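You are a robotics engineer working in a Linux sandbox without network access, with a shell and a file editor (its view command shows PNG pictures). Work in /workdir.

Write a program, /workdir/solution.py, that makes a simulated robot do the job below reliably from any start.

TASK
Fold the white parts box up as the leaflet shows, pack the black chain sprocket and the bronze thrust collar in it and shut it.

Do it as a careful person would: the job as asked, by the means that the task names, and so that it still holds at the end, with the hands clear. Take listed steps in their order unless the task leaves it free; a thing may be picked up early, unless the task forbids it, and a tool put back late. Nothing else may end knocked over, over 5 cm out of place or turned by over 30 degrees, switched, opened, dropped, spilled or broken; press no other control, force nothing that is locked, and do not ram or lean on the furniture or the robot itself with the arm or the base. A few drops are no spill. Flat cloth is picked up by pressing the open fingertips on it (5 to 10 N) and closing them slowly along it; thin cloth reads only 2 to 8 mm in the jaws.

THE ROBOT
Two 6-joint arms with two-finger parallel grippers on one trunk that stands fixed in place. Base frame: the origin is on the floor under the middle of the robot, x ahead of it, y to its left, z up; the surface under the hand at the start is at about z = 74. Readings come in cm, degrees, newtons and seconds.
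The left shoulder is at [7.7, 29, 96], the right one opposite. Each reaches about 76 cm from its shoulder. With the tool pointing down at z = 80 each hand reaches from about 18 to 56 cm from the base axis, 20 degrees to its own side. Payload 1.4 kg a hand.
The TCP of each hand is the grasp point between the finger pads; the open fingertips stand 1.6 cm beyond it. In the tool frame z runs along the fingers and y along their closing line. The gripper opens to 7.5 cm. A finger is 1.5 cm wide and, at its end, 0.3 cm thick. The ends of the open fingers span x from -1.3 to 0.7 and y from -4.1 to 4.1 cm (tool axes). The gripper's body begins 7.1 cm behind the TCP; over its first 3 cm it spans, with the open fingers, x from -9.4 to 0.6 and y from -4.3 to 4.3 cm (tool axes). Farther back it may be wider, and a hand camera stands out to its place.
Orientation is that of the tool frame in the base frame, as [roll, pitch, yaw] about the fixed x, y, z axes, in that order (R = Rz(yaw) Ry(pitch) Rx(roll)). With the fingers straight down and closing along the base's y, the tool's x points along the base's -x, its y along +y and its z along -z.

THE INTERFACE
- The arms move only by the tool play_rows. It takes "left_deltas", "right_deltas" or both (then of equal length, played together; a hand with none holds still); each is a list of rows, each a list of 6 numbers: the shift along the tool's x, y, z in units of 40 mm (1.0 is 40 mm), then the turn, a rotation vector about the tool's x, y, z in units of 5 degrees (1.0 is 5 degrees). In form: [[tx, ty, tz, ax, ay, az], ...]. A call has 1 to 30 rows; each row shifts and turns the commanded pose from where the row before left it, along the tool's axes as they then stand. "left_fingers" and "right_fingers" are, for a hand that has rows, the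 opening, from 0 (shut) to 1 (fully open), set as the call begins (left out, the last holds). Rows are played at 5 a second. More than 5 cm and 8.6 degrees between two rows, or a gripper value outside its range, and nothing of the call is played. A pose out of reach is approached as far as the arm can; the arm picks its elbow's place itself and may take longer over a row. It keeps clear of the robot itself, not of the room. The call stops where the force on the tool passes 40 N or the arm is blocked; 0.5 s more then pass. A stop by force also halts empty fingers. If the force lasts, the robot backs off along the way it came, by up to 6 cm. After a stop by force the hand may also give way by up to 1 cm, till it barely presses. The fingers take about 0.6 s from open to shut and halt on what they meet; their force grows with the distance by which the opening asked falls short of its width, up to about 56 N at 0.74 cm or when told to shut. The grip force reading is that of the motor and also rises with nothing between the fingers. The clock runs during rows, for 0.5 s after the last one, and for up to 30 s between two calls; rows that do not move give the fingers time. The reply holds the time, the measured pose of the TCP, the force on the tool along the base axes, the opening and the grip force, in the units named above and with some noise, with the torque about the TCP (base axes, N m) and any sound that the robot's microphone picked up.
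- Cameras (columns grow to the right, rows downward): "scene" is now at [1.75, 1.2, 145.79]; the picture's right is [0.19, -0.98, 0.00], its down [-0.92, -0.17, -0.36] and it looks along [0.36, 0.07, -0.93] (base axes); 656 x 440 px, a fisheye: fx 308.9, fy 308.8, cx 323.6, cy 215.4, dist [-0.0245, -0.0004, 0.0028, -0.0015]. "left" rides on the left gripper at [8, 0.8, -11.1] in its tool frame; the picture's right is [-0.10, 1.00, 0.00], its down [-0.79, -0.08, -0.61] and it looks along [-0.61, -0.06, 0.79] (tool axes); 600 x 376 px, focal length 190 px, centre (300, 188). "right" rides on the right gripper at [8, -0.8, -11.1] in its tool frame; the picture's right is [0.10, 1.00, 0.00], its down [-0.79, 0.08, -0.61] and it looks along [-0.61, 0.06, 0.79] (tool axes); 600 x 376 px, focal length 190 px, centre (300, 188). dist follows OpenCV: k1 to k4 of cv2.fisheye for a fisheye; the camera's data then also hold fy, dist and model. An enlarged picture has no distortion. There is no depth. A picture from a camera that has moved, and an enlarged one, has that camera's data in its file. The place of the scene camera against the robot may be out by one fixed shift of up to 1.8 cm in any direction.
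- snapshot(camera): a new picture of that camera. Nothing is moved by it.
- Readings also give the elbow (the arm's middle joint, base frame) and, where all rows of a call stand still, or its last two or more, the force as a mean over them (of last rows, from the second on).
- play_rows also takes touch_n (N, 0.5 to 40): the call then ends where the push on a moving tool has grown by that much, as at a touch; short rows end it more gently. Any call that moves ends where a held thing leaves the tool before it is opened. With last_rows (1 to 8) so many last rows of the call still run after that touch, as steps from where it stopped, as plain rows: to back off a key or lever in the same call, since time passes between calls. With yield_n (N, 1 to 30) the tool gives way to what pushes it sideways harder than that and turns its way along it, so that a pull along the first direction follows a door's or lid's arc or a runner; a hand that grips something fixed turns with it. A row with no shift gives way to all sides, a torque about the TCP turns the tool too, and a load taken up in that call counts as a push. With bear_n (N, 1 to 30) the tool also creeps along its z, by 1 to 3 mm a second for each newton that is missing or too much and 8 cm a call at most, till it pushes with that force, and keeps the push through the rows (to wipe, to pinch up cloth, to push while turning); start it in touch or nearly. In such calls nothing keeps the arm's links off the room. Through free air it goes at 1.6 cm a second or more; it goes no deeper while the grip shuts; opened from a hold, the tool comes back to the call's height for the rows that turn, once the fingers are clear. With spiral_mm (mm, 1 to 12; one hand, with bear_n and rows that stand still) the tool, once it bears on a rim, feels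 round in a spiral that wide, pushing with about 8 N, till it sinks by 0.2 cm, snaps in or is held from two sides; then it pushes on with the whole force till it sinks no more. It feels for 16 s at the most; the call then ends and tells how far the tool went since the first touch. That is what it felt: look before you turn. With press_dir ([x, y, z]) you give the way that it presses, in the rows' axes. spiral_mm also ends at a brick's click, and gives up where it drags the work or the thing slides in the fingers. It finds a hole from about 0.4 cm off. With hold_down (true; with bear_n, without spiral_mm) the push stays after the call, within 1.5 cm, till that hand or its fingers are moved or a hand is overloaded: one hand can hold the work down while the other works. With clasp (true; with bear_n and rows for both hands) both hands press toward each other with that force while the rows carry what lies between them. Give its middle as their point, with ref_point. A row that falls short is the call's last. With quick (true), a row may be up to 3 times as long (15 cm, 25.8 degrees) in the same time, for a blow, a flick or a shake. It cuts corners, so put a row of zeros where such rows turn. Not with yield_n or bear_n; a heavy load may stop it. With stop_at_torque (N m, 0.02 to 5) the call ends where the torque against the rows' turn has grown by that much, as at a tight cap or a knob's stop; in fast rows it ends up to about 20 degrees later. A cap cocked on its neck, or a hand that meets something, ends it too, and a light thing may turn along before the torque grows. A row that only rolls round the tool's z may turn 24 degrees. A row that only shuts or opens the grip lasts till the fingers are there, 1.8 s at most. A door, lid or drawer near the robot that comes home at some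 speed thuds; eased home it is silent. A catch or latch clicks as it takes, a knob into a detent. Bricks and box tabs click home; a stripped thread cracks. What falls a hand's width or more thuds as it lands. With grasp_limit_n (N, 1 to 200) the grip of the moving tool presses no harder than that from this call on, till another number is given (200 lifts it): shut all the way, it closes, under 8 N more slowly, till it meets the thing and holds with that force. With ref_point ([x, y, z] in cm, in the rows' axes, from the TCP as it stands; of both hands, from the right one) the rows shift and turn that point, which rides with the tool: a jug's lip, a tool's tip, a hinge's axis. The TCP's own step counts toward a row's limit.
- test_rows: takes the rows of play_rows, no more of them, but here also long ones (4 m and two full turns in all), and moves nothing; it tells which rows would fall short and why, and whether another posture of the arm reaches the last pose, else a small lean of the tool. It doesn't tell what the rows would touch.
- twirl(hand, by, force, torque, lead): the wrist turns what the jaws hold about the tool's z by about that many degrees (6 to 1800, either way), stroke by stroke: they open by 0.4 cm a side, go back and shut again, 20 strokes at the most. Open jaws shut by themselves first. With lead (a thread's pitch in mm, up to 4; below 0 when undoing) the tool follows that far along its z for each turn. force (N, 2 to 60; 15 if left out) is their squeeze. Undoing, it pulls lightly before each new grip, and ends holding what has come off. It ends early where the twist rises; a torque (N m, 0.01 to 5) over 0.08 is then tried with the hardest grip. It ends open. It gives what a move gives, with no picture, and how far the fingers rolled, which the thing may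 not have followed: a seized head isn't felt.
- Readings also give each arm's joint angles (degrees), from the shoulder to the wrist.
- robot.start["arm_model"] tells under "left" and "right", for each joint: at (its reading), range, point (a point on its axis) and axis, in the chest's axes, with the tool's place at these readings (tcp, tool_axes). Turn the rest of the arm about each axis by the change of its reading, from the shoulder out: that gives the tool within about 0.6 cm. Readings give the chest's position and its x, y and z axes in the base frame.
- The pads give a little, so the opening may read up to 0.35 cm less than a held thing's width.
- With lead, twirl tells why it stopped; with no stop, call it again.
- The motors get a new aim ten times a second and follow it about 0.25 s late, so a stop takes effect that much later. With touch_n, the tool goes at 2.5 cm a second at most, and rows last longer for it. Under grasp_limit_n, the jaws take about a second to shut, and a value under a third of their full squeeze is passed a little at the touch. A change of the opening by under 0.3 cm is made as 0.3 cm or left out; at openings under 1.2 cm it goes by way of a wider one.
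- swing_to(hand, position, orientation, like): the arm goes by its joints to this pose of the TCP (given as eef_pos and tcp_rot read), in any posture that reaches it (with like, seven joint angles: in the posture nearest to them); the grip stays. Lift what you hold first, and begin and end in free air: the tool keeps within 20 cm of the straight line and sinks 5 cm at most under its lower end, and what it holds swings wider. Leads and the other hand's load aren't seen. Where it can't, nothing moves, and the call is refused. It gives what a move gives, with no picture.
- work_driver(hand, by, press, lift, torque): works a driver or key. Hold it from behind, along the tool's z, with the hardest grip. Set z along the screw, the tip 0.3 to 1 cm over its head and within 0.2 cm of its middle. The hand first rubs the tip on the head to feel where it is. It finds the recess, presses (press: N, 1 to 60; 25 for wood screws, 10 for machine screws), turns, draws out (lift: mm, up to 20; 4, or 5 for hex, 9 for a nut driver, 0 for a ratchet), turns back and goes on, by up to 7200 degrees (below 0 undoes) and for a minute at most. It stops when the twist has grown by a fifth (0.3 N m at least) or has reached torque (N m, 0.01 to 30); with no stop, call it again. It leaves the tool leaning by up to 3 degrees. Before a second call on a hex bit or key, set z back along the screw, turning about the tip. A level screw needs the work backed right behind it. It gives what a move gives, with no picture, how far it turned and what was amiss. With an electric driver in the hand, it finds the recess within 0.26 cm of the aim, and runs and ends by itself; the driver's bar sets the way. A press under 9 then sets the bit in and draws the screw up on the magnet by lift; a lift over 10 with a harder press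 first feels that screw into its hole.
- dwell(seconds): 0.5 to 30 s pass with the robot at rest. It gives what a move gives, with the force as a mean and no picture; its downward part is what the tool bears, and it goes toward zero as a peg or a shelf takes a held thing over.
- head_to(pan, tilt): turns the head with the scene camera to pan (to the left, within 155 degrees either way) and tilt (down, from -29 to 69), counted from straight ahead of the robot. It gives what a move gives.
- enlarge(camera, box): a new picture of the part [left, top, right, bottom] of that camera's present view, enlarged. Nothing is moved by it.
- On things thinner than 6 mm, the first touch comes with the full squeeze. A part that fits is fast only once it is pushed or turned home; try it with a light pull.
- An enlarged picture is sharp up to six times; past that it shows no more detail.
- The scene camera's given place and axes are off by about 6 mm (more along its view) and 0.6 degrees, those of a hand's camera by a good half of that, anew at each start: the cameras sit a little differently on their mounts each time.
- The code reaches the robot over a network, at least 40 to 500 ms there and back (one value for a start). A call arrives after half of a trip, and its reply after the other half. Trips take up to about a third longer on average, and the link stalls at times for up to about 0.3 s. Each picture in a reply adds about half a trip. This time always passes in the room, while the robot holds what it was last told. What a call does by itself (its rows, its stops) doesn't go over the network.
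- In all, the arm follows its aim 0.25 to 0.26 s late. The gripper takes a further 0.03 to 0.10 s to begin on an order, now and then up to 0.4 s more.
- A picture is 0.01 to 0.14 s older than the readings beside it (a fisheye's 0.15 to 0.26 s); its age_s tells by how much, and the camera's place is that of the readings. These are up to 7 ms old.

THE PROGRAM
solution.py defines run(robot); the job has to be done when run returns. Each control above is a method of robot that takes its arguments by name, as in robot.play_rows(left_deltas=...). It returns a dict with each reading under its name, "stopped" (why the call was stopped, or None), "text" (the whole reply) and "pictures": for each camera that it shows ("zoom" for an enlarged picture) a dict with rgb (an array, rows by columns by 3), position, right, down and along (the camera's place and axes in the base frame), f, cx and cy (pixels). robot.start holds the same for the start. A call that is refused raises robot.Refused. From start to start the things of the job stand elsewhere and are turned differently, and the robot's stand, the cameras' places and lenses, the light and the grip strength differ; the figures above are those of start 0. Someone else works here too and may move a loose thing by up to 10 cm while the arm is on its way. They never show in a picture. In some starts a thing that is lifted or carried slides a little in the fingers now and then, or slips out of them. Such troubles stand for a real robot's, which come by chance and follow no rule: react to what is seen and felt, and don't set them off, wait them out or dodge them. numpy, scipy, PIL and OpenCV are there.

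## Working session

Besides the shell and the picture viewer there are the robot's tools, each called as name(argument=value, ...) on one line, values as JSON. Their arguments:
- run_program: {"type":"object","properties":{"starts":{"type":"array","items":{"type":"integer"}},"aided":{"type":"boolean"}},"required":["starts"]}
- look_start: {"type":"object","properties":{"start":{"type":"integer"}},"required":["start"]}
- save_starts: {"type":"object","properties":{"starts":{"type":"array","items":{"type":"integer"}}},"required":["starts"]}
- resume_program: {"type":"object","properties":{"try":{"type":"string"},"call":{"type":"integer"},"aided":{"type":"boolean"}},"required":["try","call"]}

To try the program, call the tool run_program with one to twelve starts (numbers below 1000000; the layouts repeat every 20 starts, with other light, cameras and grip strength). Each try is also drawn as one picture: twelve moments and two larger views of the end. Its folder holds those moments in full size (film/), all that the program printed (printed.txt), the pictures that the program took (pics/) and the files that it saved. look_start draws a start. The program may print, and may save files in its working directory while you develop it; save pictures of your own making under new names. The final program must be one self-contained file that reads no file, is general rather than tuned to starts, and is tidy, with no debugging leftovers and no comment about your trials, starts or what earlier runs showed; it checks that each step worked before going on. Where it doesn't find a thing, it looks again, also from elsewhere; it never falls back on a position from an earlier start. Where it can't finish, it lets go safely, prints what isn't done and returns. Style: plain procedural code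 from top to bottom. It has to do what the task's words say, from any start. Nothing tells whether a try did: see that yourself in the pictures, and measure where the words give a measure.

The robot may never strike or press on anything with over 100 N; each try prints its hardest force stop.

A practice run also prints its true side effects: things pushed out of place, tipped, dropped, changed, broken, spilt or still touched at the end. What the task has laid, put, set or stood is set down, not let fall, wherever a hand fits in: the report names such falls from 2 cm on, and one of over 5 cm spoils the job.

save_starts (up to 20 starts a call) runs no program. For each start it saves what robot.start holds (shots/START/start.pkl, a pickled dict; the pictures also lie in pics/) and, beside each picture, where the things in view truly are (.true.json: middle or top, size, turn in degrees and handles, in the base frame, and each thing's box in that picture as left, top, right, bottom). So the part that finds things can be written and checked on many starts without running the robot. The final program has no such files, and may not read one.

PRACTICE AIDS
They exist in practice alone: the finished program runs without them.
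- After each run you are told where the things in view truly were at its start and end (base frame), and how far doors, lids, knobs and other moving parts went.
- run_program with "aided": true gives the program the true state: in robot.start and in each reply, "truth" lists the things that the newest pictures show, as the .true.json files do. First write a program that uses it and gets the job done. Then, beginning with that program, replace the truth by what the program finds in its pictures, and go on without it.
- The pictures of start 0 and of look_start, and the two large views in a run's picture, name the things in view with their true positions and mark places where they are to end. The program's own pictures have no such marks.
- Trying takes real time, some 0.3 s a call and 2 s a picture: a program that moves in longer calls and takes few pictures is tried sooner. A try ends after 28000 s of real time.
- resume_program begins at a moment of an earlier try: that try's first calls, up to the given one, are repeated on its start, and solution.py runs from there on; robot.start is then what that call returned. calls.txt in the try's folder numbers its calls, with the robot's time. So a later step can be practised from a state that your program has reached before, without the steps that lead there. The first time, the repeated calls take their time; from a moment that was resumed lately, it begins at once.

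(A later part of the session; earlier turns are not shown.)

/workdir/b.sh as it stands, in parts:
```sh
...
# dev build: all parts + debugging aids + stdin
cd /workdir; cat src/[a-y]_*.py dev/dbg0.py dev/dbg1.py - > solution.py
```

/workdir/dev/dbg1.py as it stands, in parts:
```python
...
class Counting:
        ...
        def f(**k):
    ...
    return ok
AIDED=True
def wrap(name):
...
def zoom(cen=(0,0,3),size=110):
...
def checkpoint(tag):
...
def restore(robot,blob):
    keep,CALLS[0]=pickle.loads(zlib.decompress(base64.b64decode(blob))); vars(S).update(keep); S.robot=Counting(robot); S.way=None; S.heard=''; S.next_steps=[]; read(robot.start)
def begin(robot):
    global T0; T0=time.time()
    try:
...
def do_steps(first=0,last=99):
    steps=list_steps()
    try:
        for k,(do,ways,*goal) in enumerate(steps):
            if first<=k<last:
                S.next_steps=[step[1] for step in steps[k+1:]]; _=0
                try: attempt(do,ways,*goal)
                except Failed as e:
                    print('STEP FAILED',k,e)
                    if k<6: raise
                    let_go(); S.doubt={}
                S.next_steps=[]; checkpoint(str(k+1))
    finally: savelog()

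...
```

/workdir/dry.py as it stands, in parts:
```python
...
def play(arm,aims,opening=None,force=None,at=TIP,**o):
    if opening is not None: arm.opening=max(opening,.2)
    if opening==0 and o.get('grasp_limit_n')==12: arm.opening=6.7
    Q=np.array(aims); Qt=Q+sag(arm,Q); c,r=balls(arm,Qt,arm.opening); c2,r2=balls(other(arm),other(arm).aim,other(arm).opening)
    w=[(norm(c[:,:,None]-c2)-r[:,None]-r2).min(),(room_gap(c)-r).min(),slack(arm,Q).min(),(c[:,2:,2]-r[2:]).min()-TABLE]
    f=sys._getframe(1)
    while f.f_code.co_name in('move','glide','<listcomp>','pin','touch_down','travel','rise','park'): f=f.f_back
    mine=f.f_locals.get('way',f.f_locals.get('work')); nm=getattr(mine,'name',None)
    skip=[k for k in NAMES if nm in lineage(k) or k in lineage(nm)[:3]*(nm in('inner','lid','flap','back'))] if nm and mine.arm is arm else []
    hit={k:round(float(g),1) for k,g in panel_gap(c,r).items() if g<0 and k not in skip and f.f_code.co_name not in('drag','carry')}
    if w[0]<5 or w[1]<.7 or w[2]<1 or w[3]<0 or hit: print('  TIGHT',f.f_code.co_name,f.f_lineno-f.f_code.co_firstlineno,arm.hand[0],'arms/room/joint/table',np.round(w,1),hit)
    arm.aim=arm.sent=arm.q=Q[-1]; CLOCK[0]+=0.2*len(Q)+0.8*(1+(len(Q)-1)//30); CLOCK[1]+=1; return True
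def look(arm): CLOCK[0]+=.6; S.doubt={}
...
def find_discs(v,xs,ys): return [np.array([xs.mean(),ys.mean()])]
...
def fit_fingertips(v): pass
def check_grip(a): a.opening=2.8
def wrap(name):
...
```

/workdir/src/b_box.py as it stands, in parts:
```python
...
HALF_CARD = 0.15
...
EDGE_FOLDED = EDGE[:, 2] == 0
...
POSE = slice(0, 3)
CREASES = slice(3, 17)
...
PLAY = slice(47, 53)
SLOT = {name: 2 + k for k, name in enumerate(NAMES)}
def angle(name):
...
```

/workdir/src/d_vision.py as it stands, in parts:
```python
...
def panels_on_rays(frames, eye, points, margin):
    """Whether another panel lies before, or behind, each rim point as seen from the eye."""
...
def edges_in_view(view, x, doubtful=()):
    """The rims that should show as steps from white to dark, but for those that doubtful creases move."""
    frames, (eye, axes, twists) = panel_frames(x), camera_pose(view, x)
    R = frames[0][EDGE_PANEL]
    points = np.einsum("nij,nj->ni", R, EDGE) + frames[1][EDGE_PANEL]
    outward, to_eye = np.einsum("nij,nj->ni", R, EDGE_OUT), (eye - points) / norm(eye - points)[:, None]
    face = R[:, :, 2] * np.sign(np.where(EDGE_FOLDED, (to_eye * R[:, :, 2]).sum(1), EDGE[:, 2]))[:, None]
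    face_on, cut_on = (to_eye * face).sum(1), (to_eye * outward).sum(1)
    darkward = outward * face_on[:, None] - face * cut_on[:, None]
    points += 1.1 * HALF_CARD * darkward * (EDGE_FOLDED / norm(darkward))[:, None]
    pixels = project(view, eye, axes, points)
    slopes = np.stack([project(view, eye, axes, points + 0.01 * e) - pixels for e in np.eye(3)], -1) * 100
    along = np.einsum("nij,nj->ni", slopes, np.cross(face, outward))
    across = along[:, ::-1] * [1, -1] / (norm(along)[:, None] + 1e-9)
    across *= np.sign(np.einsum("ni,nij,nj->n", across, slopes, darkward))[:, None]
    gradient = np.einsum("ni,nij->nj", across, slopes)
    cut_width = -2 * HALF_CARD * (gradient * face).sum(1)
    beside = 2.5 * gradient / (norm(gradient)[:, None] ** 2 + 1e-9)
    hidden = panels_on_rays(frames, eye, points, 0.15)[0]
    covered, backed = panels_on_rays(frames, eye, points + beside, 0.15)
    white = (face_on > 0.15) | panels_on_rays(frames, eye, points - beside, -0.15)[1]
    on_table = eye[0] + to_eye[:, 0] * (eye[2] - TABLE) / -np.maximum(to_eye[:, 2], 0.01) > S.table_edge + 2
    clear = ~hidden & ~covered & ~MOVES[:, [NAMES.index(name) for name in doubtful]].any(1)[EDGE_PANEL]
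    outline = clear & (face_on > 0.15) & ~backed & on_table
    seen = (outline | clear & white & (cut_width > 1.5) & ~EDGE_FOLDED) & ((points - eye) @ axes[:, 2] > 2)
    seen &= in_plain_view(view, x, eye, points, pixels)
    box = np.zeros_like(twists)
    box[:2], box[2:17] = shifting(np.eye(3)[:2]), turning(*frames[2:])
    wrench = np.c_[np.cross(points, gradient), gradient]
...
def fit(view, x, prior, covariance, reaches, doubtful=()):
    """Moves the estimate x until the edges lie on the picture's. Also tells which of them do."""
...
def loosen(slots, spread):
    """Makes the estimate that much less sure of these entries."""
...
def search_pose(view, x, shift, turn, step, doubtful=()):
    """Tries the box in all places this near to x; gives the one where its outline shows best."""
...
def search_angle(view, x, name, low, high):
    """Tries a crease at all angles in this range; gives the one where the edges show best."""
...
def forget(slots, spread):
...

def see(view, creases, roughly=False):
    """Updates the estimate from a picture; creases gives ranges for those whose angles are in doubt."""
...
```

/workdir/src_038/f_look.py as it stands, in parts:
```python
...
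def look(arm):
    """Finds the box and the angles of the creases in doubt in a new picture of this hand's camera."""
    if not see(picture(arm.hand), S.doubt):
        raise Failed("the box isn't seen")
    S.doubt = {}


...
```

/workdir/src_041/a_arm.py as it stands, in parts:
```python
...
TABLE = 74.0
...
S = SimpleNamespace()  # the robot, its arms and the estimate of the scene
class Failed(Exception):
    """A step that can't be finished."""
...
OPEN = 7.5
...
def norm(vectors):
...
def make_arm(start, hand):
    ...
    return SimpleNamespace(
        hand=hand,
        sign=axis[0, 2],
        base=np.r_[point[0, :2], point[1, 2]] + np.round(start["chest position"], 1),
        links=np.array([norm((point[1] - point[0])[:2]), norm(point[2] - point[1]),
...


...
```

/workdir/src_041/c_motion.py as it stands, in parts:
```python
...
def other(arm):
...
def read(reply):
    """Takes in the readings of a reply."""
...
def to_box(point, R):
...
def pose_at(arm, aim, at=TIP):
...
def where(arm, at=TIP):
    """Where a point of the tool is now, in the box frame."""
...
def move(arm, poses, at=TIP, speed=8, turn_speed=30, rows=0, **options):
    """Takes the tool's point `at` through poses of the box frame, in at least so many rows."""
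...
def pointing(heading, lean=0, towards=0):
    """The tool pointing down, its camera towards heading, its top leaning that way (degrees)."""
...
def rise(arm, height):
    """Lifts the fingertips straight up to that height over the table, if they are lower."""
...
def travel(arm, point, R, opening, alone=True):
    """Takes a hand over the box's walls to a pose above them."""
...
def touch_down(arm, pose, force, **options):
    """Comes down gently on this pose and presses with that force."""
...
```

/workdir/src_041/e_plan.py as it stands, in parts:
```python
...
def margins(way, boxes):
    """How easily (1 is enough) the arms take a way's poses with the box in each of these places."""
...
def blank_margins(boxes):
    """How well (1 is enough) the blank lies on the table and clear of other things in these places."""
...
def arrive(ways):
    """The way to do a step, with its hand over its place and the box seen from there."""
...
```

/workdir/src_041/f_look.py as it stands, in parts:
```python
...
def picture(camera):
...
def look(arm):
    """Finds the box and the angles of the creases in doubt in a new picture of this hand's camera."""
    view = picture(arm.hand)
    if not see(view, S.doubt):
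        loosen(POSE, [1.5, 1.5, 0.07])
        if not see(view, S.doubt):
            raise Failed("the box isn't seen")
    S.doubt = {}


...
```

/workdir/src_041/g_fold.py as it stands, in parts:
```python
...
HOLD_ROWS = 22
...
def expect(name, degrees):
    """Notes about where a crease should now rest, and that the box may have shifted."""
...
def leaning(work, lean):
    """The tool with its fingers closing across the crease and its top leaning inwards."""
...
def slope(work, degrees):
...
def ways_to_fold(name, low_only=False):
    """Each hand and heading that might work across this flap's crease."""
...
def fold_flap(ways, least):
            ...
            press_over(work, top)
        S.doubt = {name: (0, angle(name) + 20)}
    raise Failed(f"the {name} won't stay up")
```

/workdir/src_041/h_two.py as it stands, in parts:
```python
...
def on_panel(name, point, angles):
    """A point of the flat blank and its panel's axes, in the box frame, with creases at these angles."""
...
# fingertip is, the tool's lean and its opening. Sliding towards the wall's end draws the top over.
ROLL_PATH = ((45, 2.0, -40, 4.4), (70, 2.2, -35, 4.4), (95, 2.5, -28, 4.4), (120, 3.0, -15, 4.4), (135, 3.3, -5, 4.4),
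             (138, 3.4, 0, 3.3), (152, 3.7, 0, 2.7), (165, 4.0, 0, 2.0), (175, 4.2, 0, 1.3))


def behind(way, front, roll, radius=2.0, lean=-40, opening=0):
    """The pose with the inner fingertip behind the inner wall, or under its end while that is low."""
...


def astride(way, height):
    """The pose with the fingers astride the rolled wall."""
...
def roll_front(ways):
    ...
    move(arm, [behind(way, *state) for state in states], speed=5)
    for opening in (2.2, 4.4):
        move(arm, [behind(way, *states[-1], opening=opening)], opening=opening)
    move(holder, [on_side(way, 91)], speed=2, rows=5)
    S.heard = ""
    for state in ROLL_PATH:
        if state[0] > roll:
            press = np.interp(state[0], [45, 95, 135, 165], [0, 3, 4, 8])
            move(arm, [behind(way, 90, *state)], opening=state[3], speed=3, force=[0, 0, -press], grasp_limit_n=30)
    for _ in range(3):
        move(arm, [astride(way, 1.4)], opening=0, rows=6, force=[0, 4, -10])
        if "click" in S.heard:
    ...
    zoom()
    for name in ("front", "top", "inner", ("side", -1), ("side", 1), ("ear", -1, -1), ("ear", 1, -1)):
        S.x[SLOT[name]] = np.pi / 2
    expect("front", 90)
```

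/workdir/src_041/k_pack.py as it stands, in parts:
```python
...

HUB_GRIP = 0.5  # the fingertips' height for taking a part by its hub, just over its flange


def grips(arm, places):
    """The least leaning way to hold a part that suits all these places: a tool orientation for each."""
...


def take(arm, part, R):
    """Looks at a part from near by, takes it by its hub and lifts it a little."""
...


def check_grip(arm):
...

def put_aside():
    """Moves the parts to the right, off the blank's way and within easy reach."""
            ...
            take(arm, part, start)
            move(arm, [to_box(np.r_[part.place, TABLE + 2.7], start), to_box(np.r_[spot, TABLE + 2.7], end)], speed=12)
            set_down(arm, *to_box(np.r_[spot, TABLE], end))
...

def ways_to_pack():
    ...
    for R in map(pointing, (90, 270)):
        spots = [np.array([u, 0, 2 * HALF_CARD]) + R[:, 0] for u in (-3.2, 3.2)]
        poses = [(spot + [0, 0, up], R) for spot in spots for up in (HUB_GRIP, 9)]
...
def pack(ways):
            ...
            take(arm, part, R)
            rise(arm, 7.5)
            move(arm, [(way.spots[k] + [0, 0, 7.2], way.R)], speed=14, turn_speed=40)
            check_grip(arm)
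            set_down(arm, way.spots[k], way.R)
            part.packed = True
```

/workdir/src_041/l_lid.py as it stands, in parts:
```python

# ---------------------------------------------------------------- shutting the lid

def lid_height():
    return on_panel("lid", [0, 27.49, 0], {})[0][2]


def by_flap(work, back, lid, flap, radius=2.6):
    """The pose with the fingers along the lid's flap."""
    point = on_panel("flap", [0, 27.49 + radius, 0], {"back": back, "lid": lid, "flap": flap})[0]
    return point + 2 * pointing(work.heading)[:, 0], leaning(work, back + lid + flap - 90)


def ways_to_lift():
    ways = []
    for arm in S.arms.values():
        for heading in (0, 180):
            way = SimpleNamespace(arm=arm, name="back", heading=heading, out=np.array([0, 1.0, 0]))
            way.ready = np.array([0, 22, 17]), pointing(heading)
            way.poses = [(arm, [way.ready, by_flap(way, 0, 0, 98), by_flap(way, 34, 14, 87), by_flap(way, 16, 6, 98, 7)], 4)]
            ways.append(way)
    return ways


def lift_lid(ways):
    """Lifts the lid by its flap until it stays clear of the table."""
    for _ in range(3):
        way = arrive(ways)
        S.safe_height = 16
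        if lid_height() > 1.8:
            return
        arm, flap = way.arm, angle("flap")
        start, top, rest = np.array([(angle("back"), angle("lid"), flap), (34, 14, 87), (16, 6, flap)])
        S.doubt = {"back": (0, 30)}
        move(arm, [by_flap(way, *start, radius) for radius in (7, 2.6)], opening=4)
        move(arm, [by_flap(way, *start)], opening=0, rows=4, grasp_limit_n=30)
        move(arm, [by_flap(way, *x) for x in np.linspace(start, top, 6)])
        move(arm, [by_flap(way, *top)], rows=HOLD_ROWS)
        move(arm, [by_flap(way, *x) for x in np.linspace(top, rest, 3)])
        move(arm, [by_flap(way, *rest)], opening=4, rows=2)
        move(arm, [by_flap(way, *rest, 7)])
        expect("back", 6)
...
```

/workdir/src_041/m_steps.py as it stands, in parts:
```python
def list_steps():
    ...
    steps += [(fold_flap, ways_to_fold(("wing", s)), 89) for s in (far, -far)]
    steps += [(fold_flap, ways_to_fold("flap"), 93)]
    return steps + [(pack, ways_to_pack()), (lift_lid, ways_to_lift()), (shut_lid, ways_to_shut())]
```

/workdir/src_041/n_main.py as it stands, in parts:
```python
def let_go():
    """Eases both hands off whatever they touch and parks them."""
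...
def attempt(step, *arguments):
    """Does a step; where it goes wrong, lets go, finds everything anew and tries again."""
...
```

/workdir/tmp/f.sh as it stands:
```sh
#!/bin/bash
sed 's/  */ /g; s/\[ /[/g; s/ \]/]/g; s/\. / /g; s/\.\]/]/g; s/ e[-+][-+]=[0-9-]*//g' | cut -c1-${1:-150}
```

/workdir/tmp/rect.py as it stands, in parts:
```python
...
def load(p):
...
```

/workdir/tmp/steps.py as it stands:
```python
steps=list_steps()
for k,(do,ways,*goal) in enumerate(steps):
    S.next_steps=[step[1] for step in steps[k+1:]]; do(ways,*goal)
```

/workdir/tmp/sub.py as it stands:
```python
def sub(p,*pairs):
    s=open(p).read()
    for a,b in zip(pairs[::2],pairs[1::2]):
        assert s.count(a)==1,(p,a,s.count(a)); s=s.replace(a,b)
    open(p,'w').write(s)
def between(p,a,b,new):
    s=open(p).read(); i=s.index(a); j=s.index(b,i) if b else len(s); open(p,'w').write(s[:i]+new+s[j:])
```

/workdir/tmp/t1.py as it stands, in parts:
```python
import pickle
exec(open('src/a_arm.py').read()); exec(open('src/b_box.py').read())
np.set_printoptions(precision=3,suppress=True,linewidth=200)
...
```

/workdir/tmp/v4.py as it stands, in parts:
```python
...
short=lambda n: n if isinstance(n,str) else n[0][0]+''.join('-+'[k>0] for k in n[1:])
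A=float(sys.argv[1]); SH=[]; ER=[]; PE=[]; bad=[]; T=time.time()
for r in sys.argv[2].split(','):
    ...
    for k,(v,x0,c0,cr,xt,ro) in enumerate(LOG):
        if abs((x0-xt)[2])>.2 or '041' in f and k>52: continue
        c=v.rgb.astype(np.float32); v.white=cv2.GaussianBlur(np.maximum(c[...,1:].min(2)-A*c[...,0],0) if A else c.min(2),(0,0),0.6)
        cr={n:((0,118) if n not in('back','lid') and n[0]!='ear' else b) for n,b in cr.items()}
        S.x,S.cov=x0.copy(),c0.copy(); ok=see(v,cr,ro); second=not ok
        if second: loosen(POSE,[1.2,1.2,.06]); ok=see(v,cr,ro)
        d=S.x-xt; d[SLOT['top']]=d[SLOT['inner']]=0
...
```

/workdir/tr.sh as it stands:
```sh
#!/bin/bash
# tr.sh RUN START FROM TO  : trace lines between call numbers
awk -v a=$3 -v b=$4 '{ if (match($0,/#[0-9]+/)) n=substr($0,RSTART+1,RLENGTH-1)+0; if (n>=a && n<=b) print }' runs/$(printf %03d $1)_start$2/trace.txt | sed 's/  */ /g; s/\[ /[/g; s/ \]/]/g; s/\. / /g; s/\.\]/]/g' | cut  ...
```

```bash
cd /workdir; export OMP_NUM_THREADS=1; cat > tmp/e.py <<'E'
exec(open('tmp/sub.py').read())
sub('src/d_vision.py','''    points += 1.1 * HALF_CARD * darkward * (EDGE_FOLDED / norm(darkward))[:, None]
''','''    rounded = points + 1.1 * HALF_CARD * darkward * (EDGE_FOLDED / norm(darkward))[:, None]
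''','hidden = panels_on_rays(frames, eye, points, 0.15)','hidden = panels_on_rays(frames, eye, rounded, 0.15)',
'panels_on_rays(frames, eye, points + beside, 0.15)','panels_on_rays(frames, eye, rounded + beside, 0.15)',
'''    outline = clear & (face_on > 0.15) & ~backed & on_table
''','''    lit = ~EDGE_FOLDED | (face[:, 2] > 0.5) | (points[:, 2] > TABLE + 5.4)
    outline = clear & (face_on > 0.15) & ~backed & on_table & lit
''')
between('src/d_vision.py','def see(',None,'''def match(view, creases, cov, roughly):
    """A new estimate that suits the picture, with the share of the edges that it finds."""
    x, prior, cov = S.x.copy(), S.x.copy(), cov.copy()
    if roughly:
        x = fit(view, search_pose(view, x, 6, 9, 0.75), prior, cov, (16, 12))[0]
    elif cov[0, 0] > 0.5:
        x = search_pose(view, x, min(5, 2 * cov[0, 0] ** 0.5), 100 * cov[2, 2] ** 0.5, 0.5, creases)
    x = fit(view, x, prior, cov, (9, 5, 3), creases)[0]
    for name, (low, high) in creases.items():
        x, slot = search_angle(view, x, name, low, high), SLOT[name]
        prior[slot] = x[slot]
        cov[slot] = cov[:, slot] = 0
        cov[slot, slot] = 0.01
    x, cov, seen, good = fit(view, x, prior, cov, (4, 3, 2))
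    return SimpleNamespace(x=x, cov=cov, good=good, share=good.sum() / max(seen.sum(), 50))


def see(view, creases, roughly=False):
    """Updates the estimate from a picture; creases gives ranges for those whose angles are in doubt."""
    S.x[PLAY] = 0
    forget(PLAY, np.radians([0.1, 0.1, 0.1, 0.25, 0.25, 0.25]))
    loosen(CREASES, 0.02 * (S.x[CREASES] > 0.1))
    best = match(view, creases, S.cov, roughly)
    if best.share < 0.8:
        loosen(POSE, [1.5, 1.5, 0.07])
        best = max(best, match(view, creases, S.cov, roughly), key=lambda found: found.share)
    if best.share < (0.55 if angle("front") > 45 else 0.68):
        return False
    S.x, S.cov, S.good, S.share = best.x, best.cov, best.good, best.share
    return True
''')
sub('src/f_look.py','''    view = picture(arm.hand)
    if not see(view, S.doubt):
        loosen(POSE, [1.5, 1.5, 0.07])
        if not see(view, S.doubt):
            raise Failed("the box isn't seen")
''','''    if not see(picture(arm.hand), S.doubt):
        raise Failed("the box isn't seen")
''')
s=open('tmp/v4.py').read()
s=s.replace("second=not ok\n        if second: loosen(POSE,[1.2,1.2,.06]); ok=see(v,cr,ro)","second=False").replace("'041' in f and k>52","k>(52 if '041' in f else 38) or k%int(sys.argv[1])")
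s=s.replace("A=float(sys.argv[1])","A=.5").replace("S.x,S.cov=x0.copy(),c0.copy(); ok","S.x,S.cov=x0.copy(),c0.copy(); S.x[4:6]=xt[4:6]; ok")
open('tmp/v4.py','w').write(s)
E
python3 tmp/e.py; (python3 tmp/v4.py 1 041 > tmp/o1 & python3 tmp/v4.py 2 039 > tmp/o2; wait); cat tmp/o1 tmp/o2
```

```text
0.5 n 51 share [0.58 0.64 0.7  0.81] crease err [0.29 1.29 2.11] pose sd [0.11 0.22 0.31] 50s
2 41:18:2r {e++: (84, 70)}; 41:18:40s FAIL
0.5 n 86 share [0.76 0.85 0.92 0.98] crease err [0.37 0.94 1.05] pose sd [0.66 0.25 0.43] 71s
1 39:18:36r {e-+: (84, 68)}
```

```bash
cd /workdir; ./tr.sh 41 18 435 481 400 | tmp/f.sh 400 | sed 's/ \(front\|top\|flap\|s-\|inner\)=.*//' ; grep -i -E "collar|sprocket" runs/041_start18/printed.txt | head; grep -h "^room\|^parts" runs/039*/trace.txt | tmp/f.sh 260; ls runs/041_start18/pics | sed -n 25,45p | tr '\n' ' '
```

```text
 look 25 #435 r ok=True 77/0.83 dpose [-0 0.3] -0.3 {} 0.2s
#436 travel:9 r [-23.8 29.9 9] d [0 0.3 -0.4] F [-8 -2 0] op 7.50 g 0
#438 take:10 r [-23.3 30.6 6] d [0.1 -0.8 1.5] F [-6 -6 5] op 7.46 g 0
#440 take:10 r [-23.3 30.4 0.5] d [0.1 -0.9 0.3] F [-1 0 1] op 7.50 g 0
#441 take:12 r [-23.4 31.3 0.2] d [-0.2 -0.3 0.3] F [-1 -1 5] op 2.71 g 35
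#442 take:13 r [-23.3 30.4 2] d [0.7 -0.2 -1.1] F [1 1 -4] op 2.70 g 44
#443 rise:5 r [-23.3 30.4 7.5] d [0.1 -0.4 -0.8] F [0 1 -3] op 2.70 g 44
#444 pack:8 r [-3.2 1 7.5] d [0.9 -0.6 -0.1] F [4 10 -1] op 2.70 g 44
#445 touch_down:2 r [-3.2 1 1.8] d [1 -0.6 -0.1] F [-0 -0 1] op 2.70 g 44
#446 touch_down:3 r [-3.2 1 0.8] d [1 -0.7 0.3] F [2 4 7] op 2.70 g 44
#447 set_down:4 r [-3.2 1 0.8] d [1 -0.6 0.3] F [0 1 5] op 4.09 g 0
#448 set_down:5 r [-3.2 1 9.3] d [1 -0.4 -0.9] F [-0 0 -3] op 4.10 g 0
#449 travel:9 r [-0 -0 10] d [1 -0.2 -0.7] F [-4 -9 1] op 7.50 g 0
 look 26 #450 r ok=True 81/0.84 dpose [-0.1 0.3] -0.3 {} 0.1s
#451 travel:9 r [-14.1 32.4 9] d [0.1 -0.1 -0.3] F [-6 -1 -1] op 7.50 g 0
#453 take:10 r [-14 32 6] d [0 -0.4 -0] F [-1 0 2] op 7.50 g 0
#455 take:10 r [-14 32 0.5] d [0.1 -0.5 0] F [-1 0 2] op 7.50 g 0
#456 take:12 r [-14.1 32.5 0.5] d [-0.1 -0.3 0] F [-2 -2 7] op 4.07 g 43
 >> stopped in row 3 (right hand): the held thing left the tool; the commanded pose is now the measured one
#457 take:13 r [-13.8 31.5 1.5] d [0 0 0] F [-0 0 -1] op 3.07 g 43 STOP
#459 let_go:6 r [-13.8 31.5 1.5] d [0.1 0 0.1] F [1 2 -2] op 7.07 g 0
#460 let_go:7 r [-13.8 31.6 5.5] d [0.1 -0 -0.2] F [-0 -1 -2] op 7.07 g 0
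#461 rise:5 r [-13.8 31.6 9] d [-0.2 -0.1 -0.2] F [1 -1 -2] op 7.07 g 0
== 977 #462 let_go
 look 27 #464 s ok=True 67/0.72 dpose [-0.1 -0.2] -0.1 {} 0.3s
#467 travel:9 r [-0 -0 10] d [0.5 -0.2 0.2] F [2 6 -0] op 7.47 g 0
 look 28 #468 r ok=True 78/0.79 dpose [-0 0.1] -0.3 {'e++': 2.1} 0.2s
#469 travel:9 r [-12.3 31 9] d [-0 0.3 -0.1] F [-5 -2 -1] op 7.47 g 0
#471 take:10 r [-13.5 31.6 6] d [-0 0 0.1] F [5 0 0] op 7.47 g 0
#473 take:10 r [-13.5 31.8 0.5] d [0.1 -0.1 0.1] F [0 -1 2] op 7.47 g 0
#474 take:12 r [-13.5 31.8 0.5] d [0.1 0 -0.2] F [-2 -1 3] op 5.02 g 43
#475 take:13 r [-13.5 31.8 2] d [0.3 0.1 -0.4] F [0 -0 -4] op 5.02 g 43
#476 rise:5 r [-13.5 31.8 7.5] d [-0.1 0 -0.5] F [1 -0 -4] op 5.02 g 43
#477 pack:8 r [3.2 1 7.5] d [0.7 -0.3 -0.2] F [3 8 -2] op 5.02 g 43
 >> stopped in row 1 (right hand): the held thing left the tool; the commanded pose is now the measured one
#478 touch_down:2 r [4 0.7 7.4] d [0 0 0] F [-0 1 1] op 1.04 g 0 STOP
#480 let_go:6 r [4 0.7 7.4] d [-0.1 -0 0.1] F [-0 -1 2] op 4.00 g 0
#481 let_go:7 r [4 0.7 8] d [0 0.2 -0.4] F [-0 -1 -2] op 4.00 g 0
room 24.0 -39.5 [67.25 25.5 74] 22.57456 [0.09 -1 0] [array([40.28, -20.67]), array([61.25, -8.49])] [[40.5, -20.7], [61.5, -8.5]]
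parts [array([50., -33]), array([40., -33])]
room 18.5 -39.0 [60.75 9.75 74] 22.594296 [-0.18 -0.98 0] [array([23.53, -14.35]), array([47.4 , -5.07])] [[24.3, -14.6], [48.2, -5.2]]
room 19.0 -35.0 [61 22.75 74] 22.550243 [0.17 -0.99 0] [array([38.01, -9.17]), array([50.67, -7.78])] [[38.2, -8.7], [50.9, -7.2]]
parts [array([50., -29]), array([40., -29])]
room 20.0 -29.5 [55.5 38 74] 18.0 [-0 -1 0] [array([47.31, -11.25]), array([56.68, 1.28])] [[46.9, -11.2], [56.2, 1.5]]
parts [array([50.28, -23.35]), array([41 , -23.5])]
room 20.0 -39.0 [53 28 74] 22.71835 [0.14 -0.99 0] [array([24.78, -20.16]), array([55.7 , -3.46])] [[55.1, -3.4], [24.6, -20.1]]
parts [array([50., -33]), array([40., -33])]
396_left.json 396_left.png 399_right.json 399_right.png 410_right.json 410_right.png 416_right.json 416_right.png 426_right.json 426_right.png 437_right.json 437_right.png 439_right.json 439_right.png 450_right.json 450_right.png 456_right.json 456_right.png 466_right.json 466_right.png 477_right.json 
```

```bash
cd /workdir; export OMP_NUM_THREADS=1; cat > tmp/e.py <<'E'
exec(open('tmp/sub.py').read())
open('src/l_lid.py','w').write('''

# ---------------------------------------------------------------- shutting the lid

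LIFTED = (52, 3, 88)  # the angles of the back wall, the lid and its flap as the lid is held up
PUSH_AT = 8.3  # how far from its hinge the lid is pushed
LID_PATH = ((40, 10, -55), (60, 26, -52), (75, 37, -46), (92, 47, -40), (92, 53, -35))  # back, lid, tool's lean


def lid_end():
    return on_panel("lid", [0, 27.49, 0], {})[0]


def by_flap(way, back, lid, flap, radius=2.6):
    """The pose with the fingers along the lid's flap."""
    point = on_panel("flap", [0, 27.49 + radius, 0], {"back": back, "lid": lid, "flap": flap})[0]
    return point + 2 * pointing(way.heading)[:, 0], leaning(way, back + lid + flap - 90)


def under_lid(way, end, depth):
    """The pose with the shut fingers that far in under the lid's end."""
    R = leaning(way, LID_PATH[0][2])
    point = end + slope(way, LID_PATH[0][2]) * 1.8
    return point + R[:, 2] * min(depth, (point[2] - 0.9) / -R[2, 2]), R


def on_lid(way, back, lid, lean):
    """The pose with the shut fingertips on the lid's outer face."""
    point = on_panel("lid", [0, 13.14 + PUSH_AT, -HALF_CARD - 0.15], {"back": back, "lid": lid})[0]
    return point, leaning(way, lean)


def at_front(v, height):
    """The pose of the hand that holds the front wall down: the backs of its fingers lie nearly level."""
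    return np.array([0, v, height]), pointing(90, 38, -90)


def ways_to_shut():
    ways = []
    for arm, heading in product(S.arms.values(), (0, 180)):
        way = SimpleNamespace(arm=arm, name="lid", heading=heading, out=np.array([0, 1.0, 0]))
        way.ready = np.array([0, 20, 17]), pointing(heading)
        poses = [way.ready, by_flap(way, 0, 0, 98), by_flap(way, *LIFTED)]
        poses += [under_lid(way, np.array([0, 26, 8]), depth) for depth in (-2, 6)]
        poses += [on_lid(way, *state) for state in LID_PATH[::2]] + [on_lid(way, 90, 76, -30), on_lid(way, 90, 90, -20)]
        holder = [at_front(-8, 9)] + [at_front(-6.7, 5.6)] * 7 + [at_front(-6.5, 7), at_front(-12, 9)]
        way.poses = [(arm, poses, 2), (other(arm), holder, 4)]
        ways.append(way)
    return ways


def lift_lid(way):
    """Lifts the lid by its flap until it stays well clear of the table."""
    arm = way.arm
    for _ in range(3):
        if lid_end()[2] > 5:
            return
        start = np.array([angle(name) for name in ("back", "lid", "flap")])
        rest = np.array([24, 0, start[2]])
        S.doubt, S.safe_height = {"back": (0, 45)}, 16
        move(arm, [by_flap(way, *start, radius) for radius in (7, 2.6)], opening=4)
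        move(arm, [by_flap(way, *start)], opening=0, rows=4, grasp_limit_n=30)
        move(arm, [by_flap(way, *x) for x in np.linspace(start, LIFTED, 8)], speed=10)
        move(arm, [by_flap(way, *LIFTED)], rows=HOLD_ROWS)
        zoom()
        move(arm, [by_flap(way, *x) for x in np.linspace(LIFTED, rest, 4)], speed=10)
        move(arm, [by_flap(way, *rest)], opening=4, rows=2)
        move(arm, [by_flap(way, *rest, 7), way.ready])
        expect("back", rest[0])
        look(arm)
    raise Failed("the lid won't stay up")


def shut_lid(ways):
    """Pushes the back wall up and the lid over; the other hand holds the box down and then tucks the flap in."""
    way = arrive(ways)
    arm, holder = way.arm, other(way.arm)
    travel(holder, *at_front(-8, 9), 4, alone=False)
    touch_down(holder, at_front(-6.7, 5.6), 12)
    loosen(POSE, [0.3, 0.3, 0.02])
    look(arm)
    zoom()
    lift_lid(way)
    checkpoint('lifted')
    S.doubt = {"back": (0, 92), "lid": (0, 92)}
    point, R = under_lid(way, lid_end(), -2)
    move(arm, [(np.r_[point[:2], 16], R), (point, R), under_lid(way, lid_end(), 6)], opening=0)
    for state in LID_PATH:
        move(arm, [on_lid(way, *state)], speed=6)
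    zoom()
    move(holder, [at_front(-6.7, 6.6)], force=[0, 0, 0], rows=2)
    move(holder, [at_front(-9.5, 7)])
    move(arm, [on_lid(way, 90, 65, -30)], speed=3)
    zoom()
    move(holder, [at_front(-6.5, 7)], speed=3)
    zoom()
    move(arm, [on_lid(way, 90, 76, -30)], speed=1.5)
    zoom()
    move(holder, [at_front(-9, 7.5), at_front(-12, 9)])
    move(arm, [on_lid(way, 90, 86, -20)], speed=2)
    move(arm, [on_lid(way, 90, 90, -20)], speed=2, force=[0, 0, -15], rows=30)
    zoom()
    checkpoint('pressed')
    move(arm, [on_lid(way, 90, 85, -20)], speed=2, force=[0, 0, 0], rows=6)
    move(arm, [on_lid(way, 90, 70, -20)], speed=3, rows=6)
    move(arm, [on_lid(way, 90, 50, -20)], speed=3, rows=6)
    zoom()
''')
sub('src/m_steps.py',' (lift_lid, ways_to_lift()),','','ways_to_fold("flap"), 93','ways_to_fold("flap"), 94')
sub('src/g_fold.py','''        S.doubt = {name: (0, angle(name) + 20)}
''','')
sub('src/h_two.py','''ROLL_PATH = ((45, 2.0, -40, 4.4), (70, 2.2, -35, 4.4), (95, 2.5, -28, 4.4), (120, 3.0, -15, 4.4), (135, 3.3, -5, 4.4),
             (138, 3.4, 0, 3.3), (152, 3.7, 0, 2.7), (165, 4.0, 0, 2.0), (175, 4.2, 0, 1.3))''',
'''ROLL_PATH = ((45, 3.3, -40, 5), (70, 3.3, -40, 5.6), (95, 3.3, -35, 6), (115, 3.4, -28, 5.6), (130, 3.5, -20, 4.6),
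             (135, 3.6, -16, 3.5), (150, 3.8, -8, 2.7), (165, 4.0, -2, 1.9))''','radius=2.0','radius=3.3','for opening in (2.2, 4.4)','for opening in (2.5, 5)',
'''[45, 95, 135, 165], [0, 3, 4, 8]''','''[45, 95, 135, 165], [0, 3, 5, 14]''',
'''    for _ in range(3):
        move(arm, [astride(way, 1.4)], opening=0, rows=6, force=[0, 4, -10])''','''    for _ in range(5):
        move(arm, [astride(way, 1.6)], opening=0, rows=6, force=[0, 4, -14])''',
'''    for name in ("front", "top", "inner", ("side", -1), ("side", 1), ("ear", -1, -1), ("ear", 1, -1)):
        S.x[SLOT[name]] = np.pi / 2
    expect("front", 90)
''','''    S.doubt = {("ear", way.side, 1): (45, 100)}
    if "click" not in S.heard:
        expect("front", 55)
        S.x[[SLOT["top"], SLOT["inner"]]] = np.radians([48, 56])
        S.doubt.update(front=(30, 92), inner=(30, 130))
        raise Failed("the tabs haven't clicked")
    for name in (("side", -1), ("side", 1), ("ear", -1, -1), ("ear", 1, -1)):
        S.x[SLOT[name]] = np.pi / 2
    S.x[[SLOT["top"], SLOT["inner"]]] = np.radians([80, 100])
    expect("front", 90)
''','''    S.heard = ""
    for state''','''    S.heard, S.doubt = "", {"front": (0, 92), "inner": (0, 130)}
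    for state''')
between('src/k_pack.py','HUB_GRIP =','def grips','''HUB_GRIP = 0.5  # the fingertips' height for taking a part by its hub, just over its flange


''')
between('src/k_pack.py','def take(','def put_aside','''def steer(arm, point, R, **options):
    """Goes to a pose and makes up for most of what the arm misses it by. Gives the point aimed at."""
    move(arm, [(point, R)], **options)
    miss = where(arm) - point
    if norm(miss) > 0.3:
        point = point - 0.6 * miss
        move(arm, [(point, R)])
    return point


def take(arm, part, R):
    """Looks at a part from near by, takes it by its hub and lifts it a little."""
    travel(arm, *to_box(np.r_[part.place, TABLE + 9], R), OPEN)
    for height in (6, 2.5):
        places = find_discs(picture(arm.hand), *(part.place[:, None] + np.arange(-9, 9, 0.2)))
        places = [place for place in places if norm(place - part.place) < 4]
        if not places:
            raise Failed("a part isn't where it was")
        part.place = places[0]
        point, turn = to_box(np.r_[part.place, TABLE + height], R)
        move(arm, [(point, turn)], speed=6)
    point = steer(arm, point - [0, 0, 1.55], turn, speed=4)
    move(arm, [(point, turn)], opening=0, rows=4, grasp_limit_n=15)
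    if arm.opening > 3.5:  # a fingertip has met the flange
        move(arm, [(point + [0, 0, 0.5], turn)], opening=arm.opening + 0.8, rows=3)
        move(arm, [(point + [0, 0, 0.5], turn)], opening=0, rows=4, grasp_limit_n=15)
    move(arm, [(point, turn)], opening=max(arm.opening + 0.7, 3.6), rows=2)
    move(arm, [(point - [0, 0, 0.5], turn)], speed=2, force=[0, 0, -3], rows=3)
    move(arm, [(point - [0, 0, 0.5], turn)], opening=0, rows=4, grasp_limit_n=50)
    arm.loaded = True
    convey(arm, [(point + [0, 0, 1], turn)], speed=4, force=[0, 0, 0])


def convey(arm, poses, **options):
    """Moves the part in the fingers. It may shift in them, but not leave them."""
    for pose in poses:
        try:
            move(arm, [pose], **options)
        except Failed as trouble:
            if "left the tool" not in str(trouble) or arm.opening < 2:
                raise
            move(arm, [pose], **options)
        if arm.opening < 2:
            raise Failed("the part isn't in the fingers")


def set_down(arm, point, R):
    """Lowers the part in the fingers until it bears on what lies at this point, and lets go."""
    convey(arm, [(point + [0, 0, 2], R)], speed=6)
    point = steer(arm, point + [0, 0, 1.6], R) - [0, 0, 1.6 - HUB_GRIP]
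    convey(arm, [(point, R)], speed=1.5, force=[0, 0, -4], rows=6)
    move(arm, [(point, R)], force=[0, 0, 0], opening=arm.opening + 1.2, rows=3)
    arm.loaded = False
    move(arm, [(point + [0, 0, 8.5], R)])


''')
sub('src/k_pack.py','''            move(arm, [to_box(np.r_[part.place, TABLE + 2.7], start), to_box(np.r_[spot, TABLE + 2.7], end)], speed=12)''',
'''            convey(arm, [to_box(np.r_[part.place, TABLE + 2.7], start), to_box(np.r_[spot, TABLE + 2.7], end)], speed=12)''',
'''[np.array([u, 0, 2 * HALF_CARD]) + R[:, 0] for u in (-3.2, 3.2)]''','''[np.array([u, 0, 2 * HALF_CARD]) + ahead * R[:, 0] for u, ahead in ((-2.9, 0.3), (2.9, 2.4))]''',
'''            rise(arm, 7.5)
            move(arm, [(way.spots[k] + [0, 0, 7.2], way.R)], speed=14, turn_speed=40)
            check_grip(arm)
''','''            start = to_box(np.r_[part.place, TABLE + 7.8], R)
            convey(arm, [start, (way.spots[k] + [0, 0, 7.5], way.R)], speed=14, turn_speed=40)
''')
sub('src/a_arm.py','''        hand=hand,
''','''        hand=hand,
        loaded=False,
''')
sub('src/n_main.py','''            try:
''','''            try:
                if arm.loaded and arm.opening > 2:
                    move(arm, [to_box(np.r_[point[:2], TABLE + HUB_GRIP], R)], touch_n=8)
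            except Failed:
                point, R = pose_at(arm, arm.aim)
            try:
                arm.loaded = False
''')
sub('dry.py','def check_grip(a): a.opening=2.8','''def convey(arm,poses,**o): arm.opening=2.8; move(arm,poses,**o)''')
sub('dev/dbg1.py',"S.next_steps=[]; read(robot.start)\ndef begin","S.next_steps=[]; read(robot.start)\n    for a in S.arms.values(): a.loaded=False\ndef begin",
'''                try: attempt(do,ways,*goal)
                except Failed as e:
                    print('STEP FAILED',k,e)
                    if k<6: raise
                    let_go(); S.doubt={}
''','''                if RETRY: attempt(do,ways,*goal)
                else: do(ways,*goal)
''','AIDED=True','AIDED=True; RETRY=False')
E
python3 tmp/e.py; sed -i 's/^    S.heard = ""$//' src/h_two.py; python3 dry.py 18 2>&1 | tail -32 | cut -c1-170; python3 - <<'E'
import json
for n in range(20):
    T={t['name']:t for t in json.load(open(f'shots/{n}/pics/000_scene.true.json'))['things']}
    print([T[k]['size'] for k in T if 'parts box' not in k],end=' ') if n%3==0 else 0
E
```

```text
  TIGHT roll_front 34 l arms/room/joint/table [ 5.6  7.2 50.5  3.8] {('ear', -1, -1): -0.7}
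  TIGHT roll_front 27 l arms/room/joint/table [ 5.6  7.2 53.7  3.6] {('ear', -1, -1): -0.7}
  TIGHT roll_front 30 l arms/room/joint/table [ 5.6  7.3 52.9  4. ] {('ear', -1, -1): -0.2}
  TIGHT roll_front 31 l arms/room/joint/table [ 5.7  7.7 49.   5. ] {('ear', -1, -1): -0.2}
  TIGHT roll_front 33 l arms/room/joint/table [ 5.8  7.9 49.3  5.5] {('ear', -1, -1): -0.4}
  TIGHT roll_front 34 l arms/room/joint/table [ 5.6  7.2 50.5  3.8] {('ear', -1, -1): -0.7}
  TIGHT roll_front 27 l arms/room/joint/table [ 5.6  7.2 53.7  3.6] {('ear', -1, -1): -0.7}
  TIGHT roll_front 30 l arms/room/joint/table [ 5.6  7.3 52.9  4. ] {('ear', -1, -1): -0.2}
  TIGHT roll_front 31 l arms/room/joint/table [ 5.7  7.7 49.   5. ] {('ear', -1, -1): -0.2}
  TIGHT roll_front 33 l arms/room/joint/table [ 5.8  7.9 49.3  5.5] {('ear', -1, -1): -0.4}
  TIGHT roll_front 34 l arms/room/joint/table [ 5.6  7.2 50.5  3.8] {('ear', -1, -1): -0.7}
  TIGHT roll_front 27 l arms/room/joint/table [ 5.6  7.2 53.7  3.6] {('ear', -1, -1): -0.7}
  TIGHT roll_front 30 l arms/room/joint/table [ 5.6  7.3 52.9  4. ] {('ear', -1, -1): -0.2}
  TIGHT roll_front 31 l arms/room/joint/table [ 5.7  7.7 49.   5. ] {('ear', -1, -1): -0.2}
  TIGHT roll_front 33 l arms/room/joint/table [ 5.8  7.9 49.3  5.5] {('ear', -1, -1): -0.4}
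  TIGHT roll_front 34 l arms/room/joint/table [ 5.6  7.2 50.5  3.8] {('ear', -1, -1): -0.7}
  TIGHT roll_front 27 l arms/room/joint/table [ 5.6  7.2 53.7  3.6] {('ear', -1, -1): -0.7}
  TIGHT roll_front 30 l arms/room/joint/table [ 5.6  7.3 52.9  4. ] {('ear', -1, -1): -0.2}
  TIGHT roll_front 31 l arms/room/joint/table [ 5.7  7.7 49.   5. ] {('ear', -1, -1): -0.2}
  TIGHT roll_front 33 l arms/room/joint/table [ 5.8  7.9 49.3  5.5] {('ear', -1, -1): -0.4}
  TIGHT roll_front 34 l arms/room/joint/table [ 5.6  7.2 50.5  3.8] {('ear', -1, -1): -0.7}
  TIGHT roll_front 36 l arms/room/joint/table [ 5.6  7.1 53.9  3.5] {('ear', -1, -1): -0.7}
Traceback (most recent call last):
  File "/workdir/dry.py", line 73, in <module>
    exec(sys.argv[2] if len(sys.argv)>2 else open('tmp/steps.py').read())
    ~~~~^^^^^^^^^^^^^^^^^^^^^^^^^^^^^^^^^^^^^^^^^^^^^^^^^^^^^^^^^^^^^^^^^
  File "<string>", line 3, in <module>
  File "/workdir/dry.py", line 44, in g
    t=time.time(); r=f(*a,**k)
                     ~^^^^^^^^
  File "SRC", line 1269, in roll_front
Failed: the tabs haven't clicked
[[5.4, 5.4, 1.6], [5.2, 5.2, 1.6]] [[5.4, 5.4, 1.6], [5.2, 5.2, 1.6]] [[5.4, 5.4, 1.6], [5.2, 5.2, 1.6]] [[5.4, 5.4, 1.6], [5.2, 5.2, 1.6]] [[5.4, 5.4, 1.6], [5.2, 5.2, 1.6]] [[5.4, 5.4, 1.6], [5.2, 5.2, 1.6]] [[5.4, 5.4, 1.6], [5.2, 5.2, 1.6]] 
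```

```bash
cd /workdir; export OMP_NUM_THREADS=1; cat > tmp/e.py <<'E'
exec(open('tmp/sub.py').read())
sub('dry.py',"    if opening is not None: arm.opening=max(opening,.2)\n","    if opening is not None: arm.opening=max(opening,.2)\n    S.heard='click'\n",
"if w[0]<5 or w[1]<.7 or w[2]<1 or w[3]<0 or hit: print","hit={k:g for k,g in hit.items() if not (f.f_code.co_name=='roll_front' and k[0]=='ear' and k[2]<0)}\n    if w[0]<4.5 or w[1]<.7 or w[2]<1 or w[3]<0 or hit: print")
E
python3 tmp/e.py; python3 dry.py 18 2>&1 | tail -32 | cut -c1-170 & python3 dry.py 0 > tmp/o1 2>&1; wait; tail -22 tmp/o1 | cut -c1-170
```

```text
360s 146 fold_ear ('ear', 1, 1) r cpu 2.0
400s 160 fold_ear ('ear', -1, 1) r cpu 0.2
  TIGHT roll_front 10 r arms/room/joint/table [14.4  1.6 40.8  4.4] {('side', 1): -0.4}
  TIGHT roll_front 20 r arms/room/joint/table [12.3  2.7 43.9  4.5] {('side', 1): -0.7}
454s 187 roll_front inner l cpu 0.2
525s 216 fold_flap ('wing', -1) r cpu 0.3
  carry l to [41.  9.] -192.0
613s 251 fold_flap ('wing', 1) r cpu 1.2
681s 278 fold_flap flap r cpu 0.2
  carry l to [33.5  6. ] -192.0
761s 318 pack  r cpu 1.0
  carry r to [35. -9.] -184.0
  carry r to [35. -9.] -184.0
  carry r to [35. -9.] -184.0
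  carry r to [35. -9.] -184.0
  carry r to [35. -9.] -184.0
  carry r to [35. -9.] -184.0
Traceback (most recent call last):
  File "/workdir/dry.py", line 75, in <module>
    exec(sys.argv[2] if len(sys.argv)>2 else open('tmp/steps.py').read())
    ~~~~^^^^^^^^^^^^^^^^^^^^^^^^^^^^^^^^^^^^^^^^^^^^^^^^^^^^^^^^^^^^^^^^^
  File "<string>", line 3, in <module>
  File "/workdir/dry.py", line 46, in g
    t=time.time(); r=f(*a,**k)
                     ~^^^^^^^^
  File "SRC", line 1467, in shut_lid
  File "SRC", line 810, in arrive
  File "/workdir/dry.py", line 46, in g
    t=time.time(); r=f(*a,**k)
                     ~^^^^^^^^
  File "SRC", line 803, in station
Failed: the box can't be brought within reach
755s 311 pack  r cpu 0.3
  carry l to [38. 18.] 14.0
  carry l to [38. 18.] 14.0
  carry l to [38. 18.] 14.0
  carry l to [38. 18.] 14.0
  carry l to [38. 18.] 14.0
  carry l to [38. 18.] 14.0
Traceback (most recent call last):
  File "/workdir/dry.py", line 75, in <module>
    exec(sys.argv[2] if len(sys.argv)>2 else open('tmp/steps.py').read())
    ~~~~^^^^^^^^^^^^^^^^^^^^^^^^^^^^^^^^^^^^^^^^^^^^^^^^^^^^^^^^^^^^^^^^^
  File "<string>", line 3, in <module>
  File "/workdir/dry.py", line 46, in g
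    t=time.time(); r=f(*a,**k)
                     ~^^^^^^^^
  File "SRC", line 1467, in shut_lid
  File "SRC", line 810, in arrive
  File "/workdir/dry.py", line 46, in g
    t=time.time(); r=f(*a,**k)
                     ~^^^^^^^^
  File "SRC", line 803, in station
Failed: the box can't be brought within reach
```

```bash
cd /workdir; export OMP_NUM_THREADS=1; cat > tmp/lid.py <<'E'
for nm,a in {'front':90,'top':80,'inner':100,'flap':96,**{('side',s):90 for s in(-1,1)},**{('wing',s):91 for s in(-1,1)},**{('ear',s,t):88 for s in(-1,1) for t in(-1,1)}}.items(): S.x[SLOT[nm]]=np.radians(a)
for p in S.parts: p.packed=True
def survey(ways):
    y0=np.pi*(np.cos(S.x[2])<0)
    boxes=np.stack(np.meshgrid(np.arange(26,47,1.5),np.arange(-21,36,3.),y0+np.radians(np.arange(-64,65,8))),-1).reshape(-1,3); boxes=boxes[blank_margins(boxes)>.7]
    m=np.max([margins(w,boxes) for w in ways],0); o=m.argmax(); print('  n>1',(m>1).sum(),'of',len(m),'best',boxes[o,:2],np.degrees(boxes[o,2]).round(),m[o].round(1)); return np.r_[boxes[o,:2],np.degrees(boxes[o,2])]
E
python3 dry.py 0 "exec(open('tmp/lid.py').read())
W=ways_to_shut(); b=survey(W); why(W,b); why(W,(38,18,14)); why(W,(36,0,0))" | cut -c1-220
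```

```text
parts [[40.0, -21.0], [62.0, -8.0]] [[50.0, -33.0], [40.0, -33.0]] 82
  n>1 0 of 1285 best [38. 18.] 16.0 -0.1
    l slack -0@2 J4 room 1.8 r slack 3@8 J6 room 10.8 gap [22.9 27.7  7.2 34.3 27.9 23.4 13.8  7.8  4.9 10. ]
    r slack -41@5 J4 room -2.4 l slack -28@9 J4 room 6.4 gap [-2.4 -2.5 -1.2 -4.2 -5.  -5.  -4.9 -3.3 -2.4 -3.7]
    r slack -42@5 J4 room -4.9 l slack -28@9 J4 room 6.4 gap [-4.1 -2.7  3.  -4.6 -4.4 -5.6 -5.5 -5.3 -3.9 -2.7]
    l slack -61@0 J6 room 0.9 r slack 3@8 J6 room 10.8 gap [22.9 27.7  6.4 34.4 27.9 23.4 13.8  7.7  4.8 10. ]
    l slack 1@2 J4 room 2.9 r slack 0@8 J6 room 11.0 gap [22.9 27.7  7.3 33.9 27.9 23.4 13.8  7.8  4.9 10. ]
    r slack -41@5 J4 room -1.9 l slack -27@9 J4 room 6.7 gap [-2.4 -3.4 -1.1 -4.8 -4.6 -5.3 -4.5 -3.  -4.1 -3.6]
    r slack -43@5 J4 room -4.5 l slack -27@9 J4 room 6.7 gap [-3.8 -3.4  2.1 -4.4 -4.3 -5.1 -5.3 -4.5 -3.2 -2.8]
    l slack -62@6 J6 room 2.1 r slack 0@8 J6 room 11.0 gap [22.9 27.7  6.4 34.4 27.9 23.4 13.8  7.7  4.8 10. ]
    l slack -20@2 J4 room 7.5 r slack 8@8 J6 room 13.0 gap [23.  27.9  7.3 34.5 27.8 23.6 13.4  8.3  5.1  9.9]
    r slack -43@5 J4 room -0.8 l slack -28@9 J4 room 6.4 gap [ 0.5 -4.   0.9 -5.3 -4.5 -5.4 -3.9 -2.6 -4.  -0.3]
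    r slack -44@5 J4 room -0.6 l slack -28@9 J4 room 6.4 gap [ 2.2 -3.8  2.4 -5.8 -4.3 -5.2 -2.1  0.2 -0.1 -0.4]
    l slack -53@5 J6 room 9.3 r slack 8@8 J6 room 13.0 gap [23.  27.6  6.7 34.5 27.9 23.6 13.4  8.3  5.   9.9]
```

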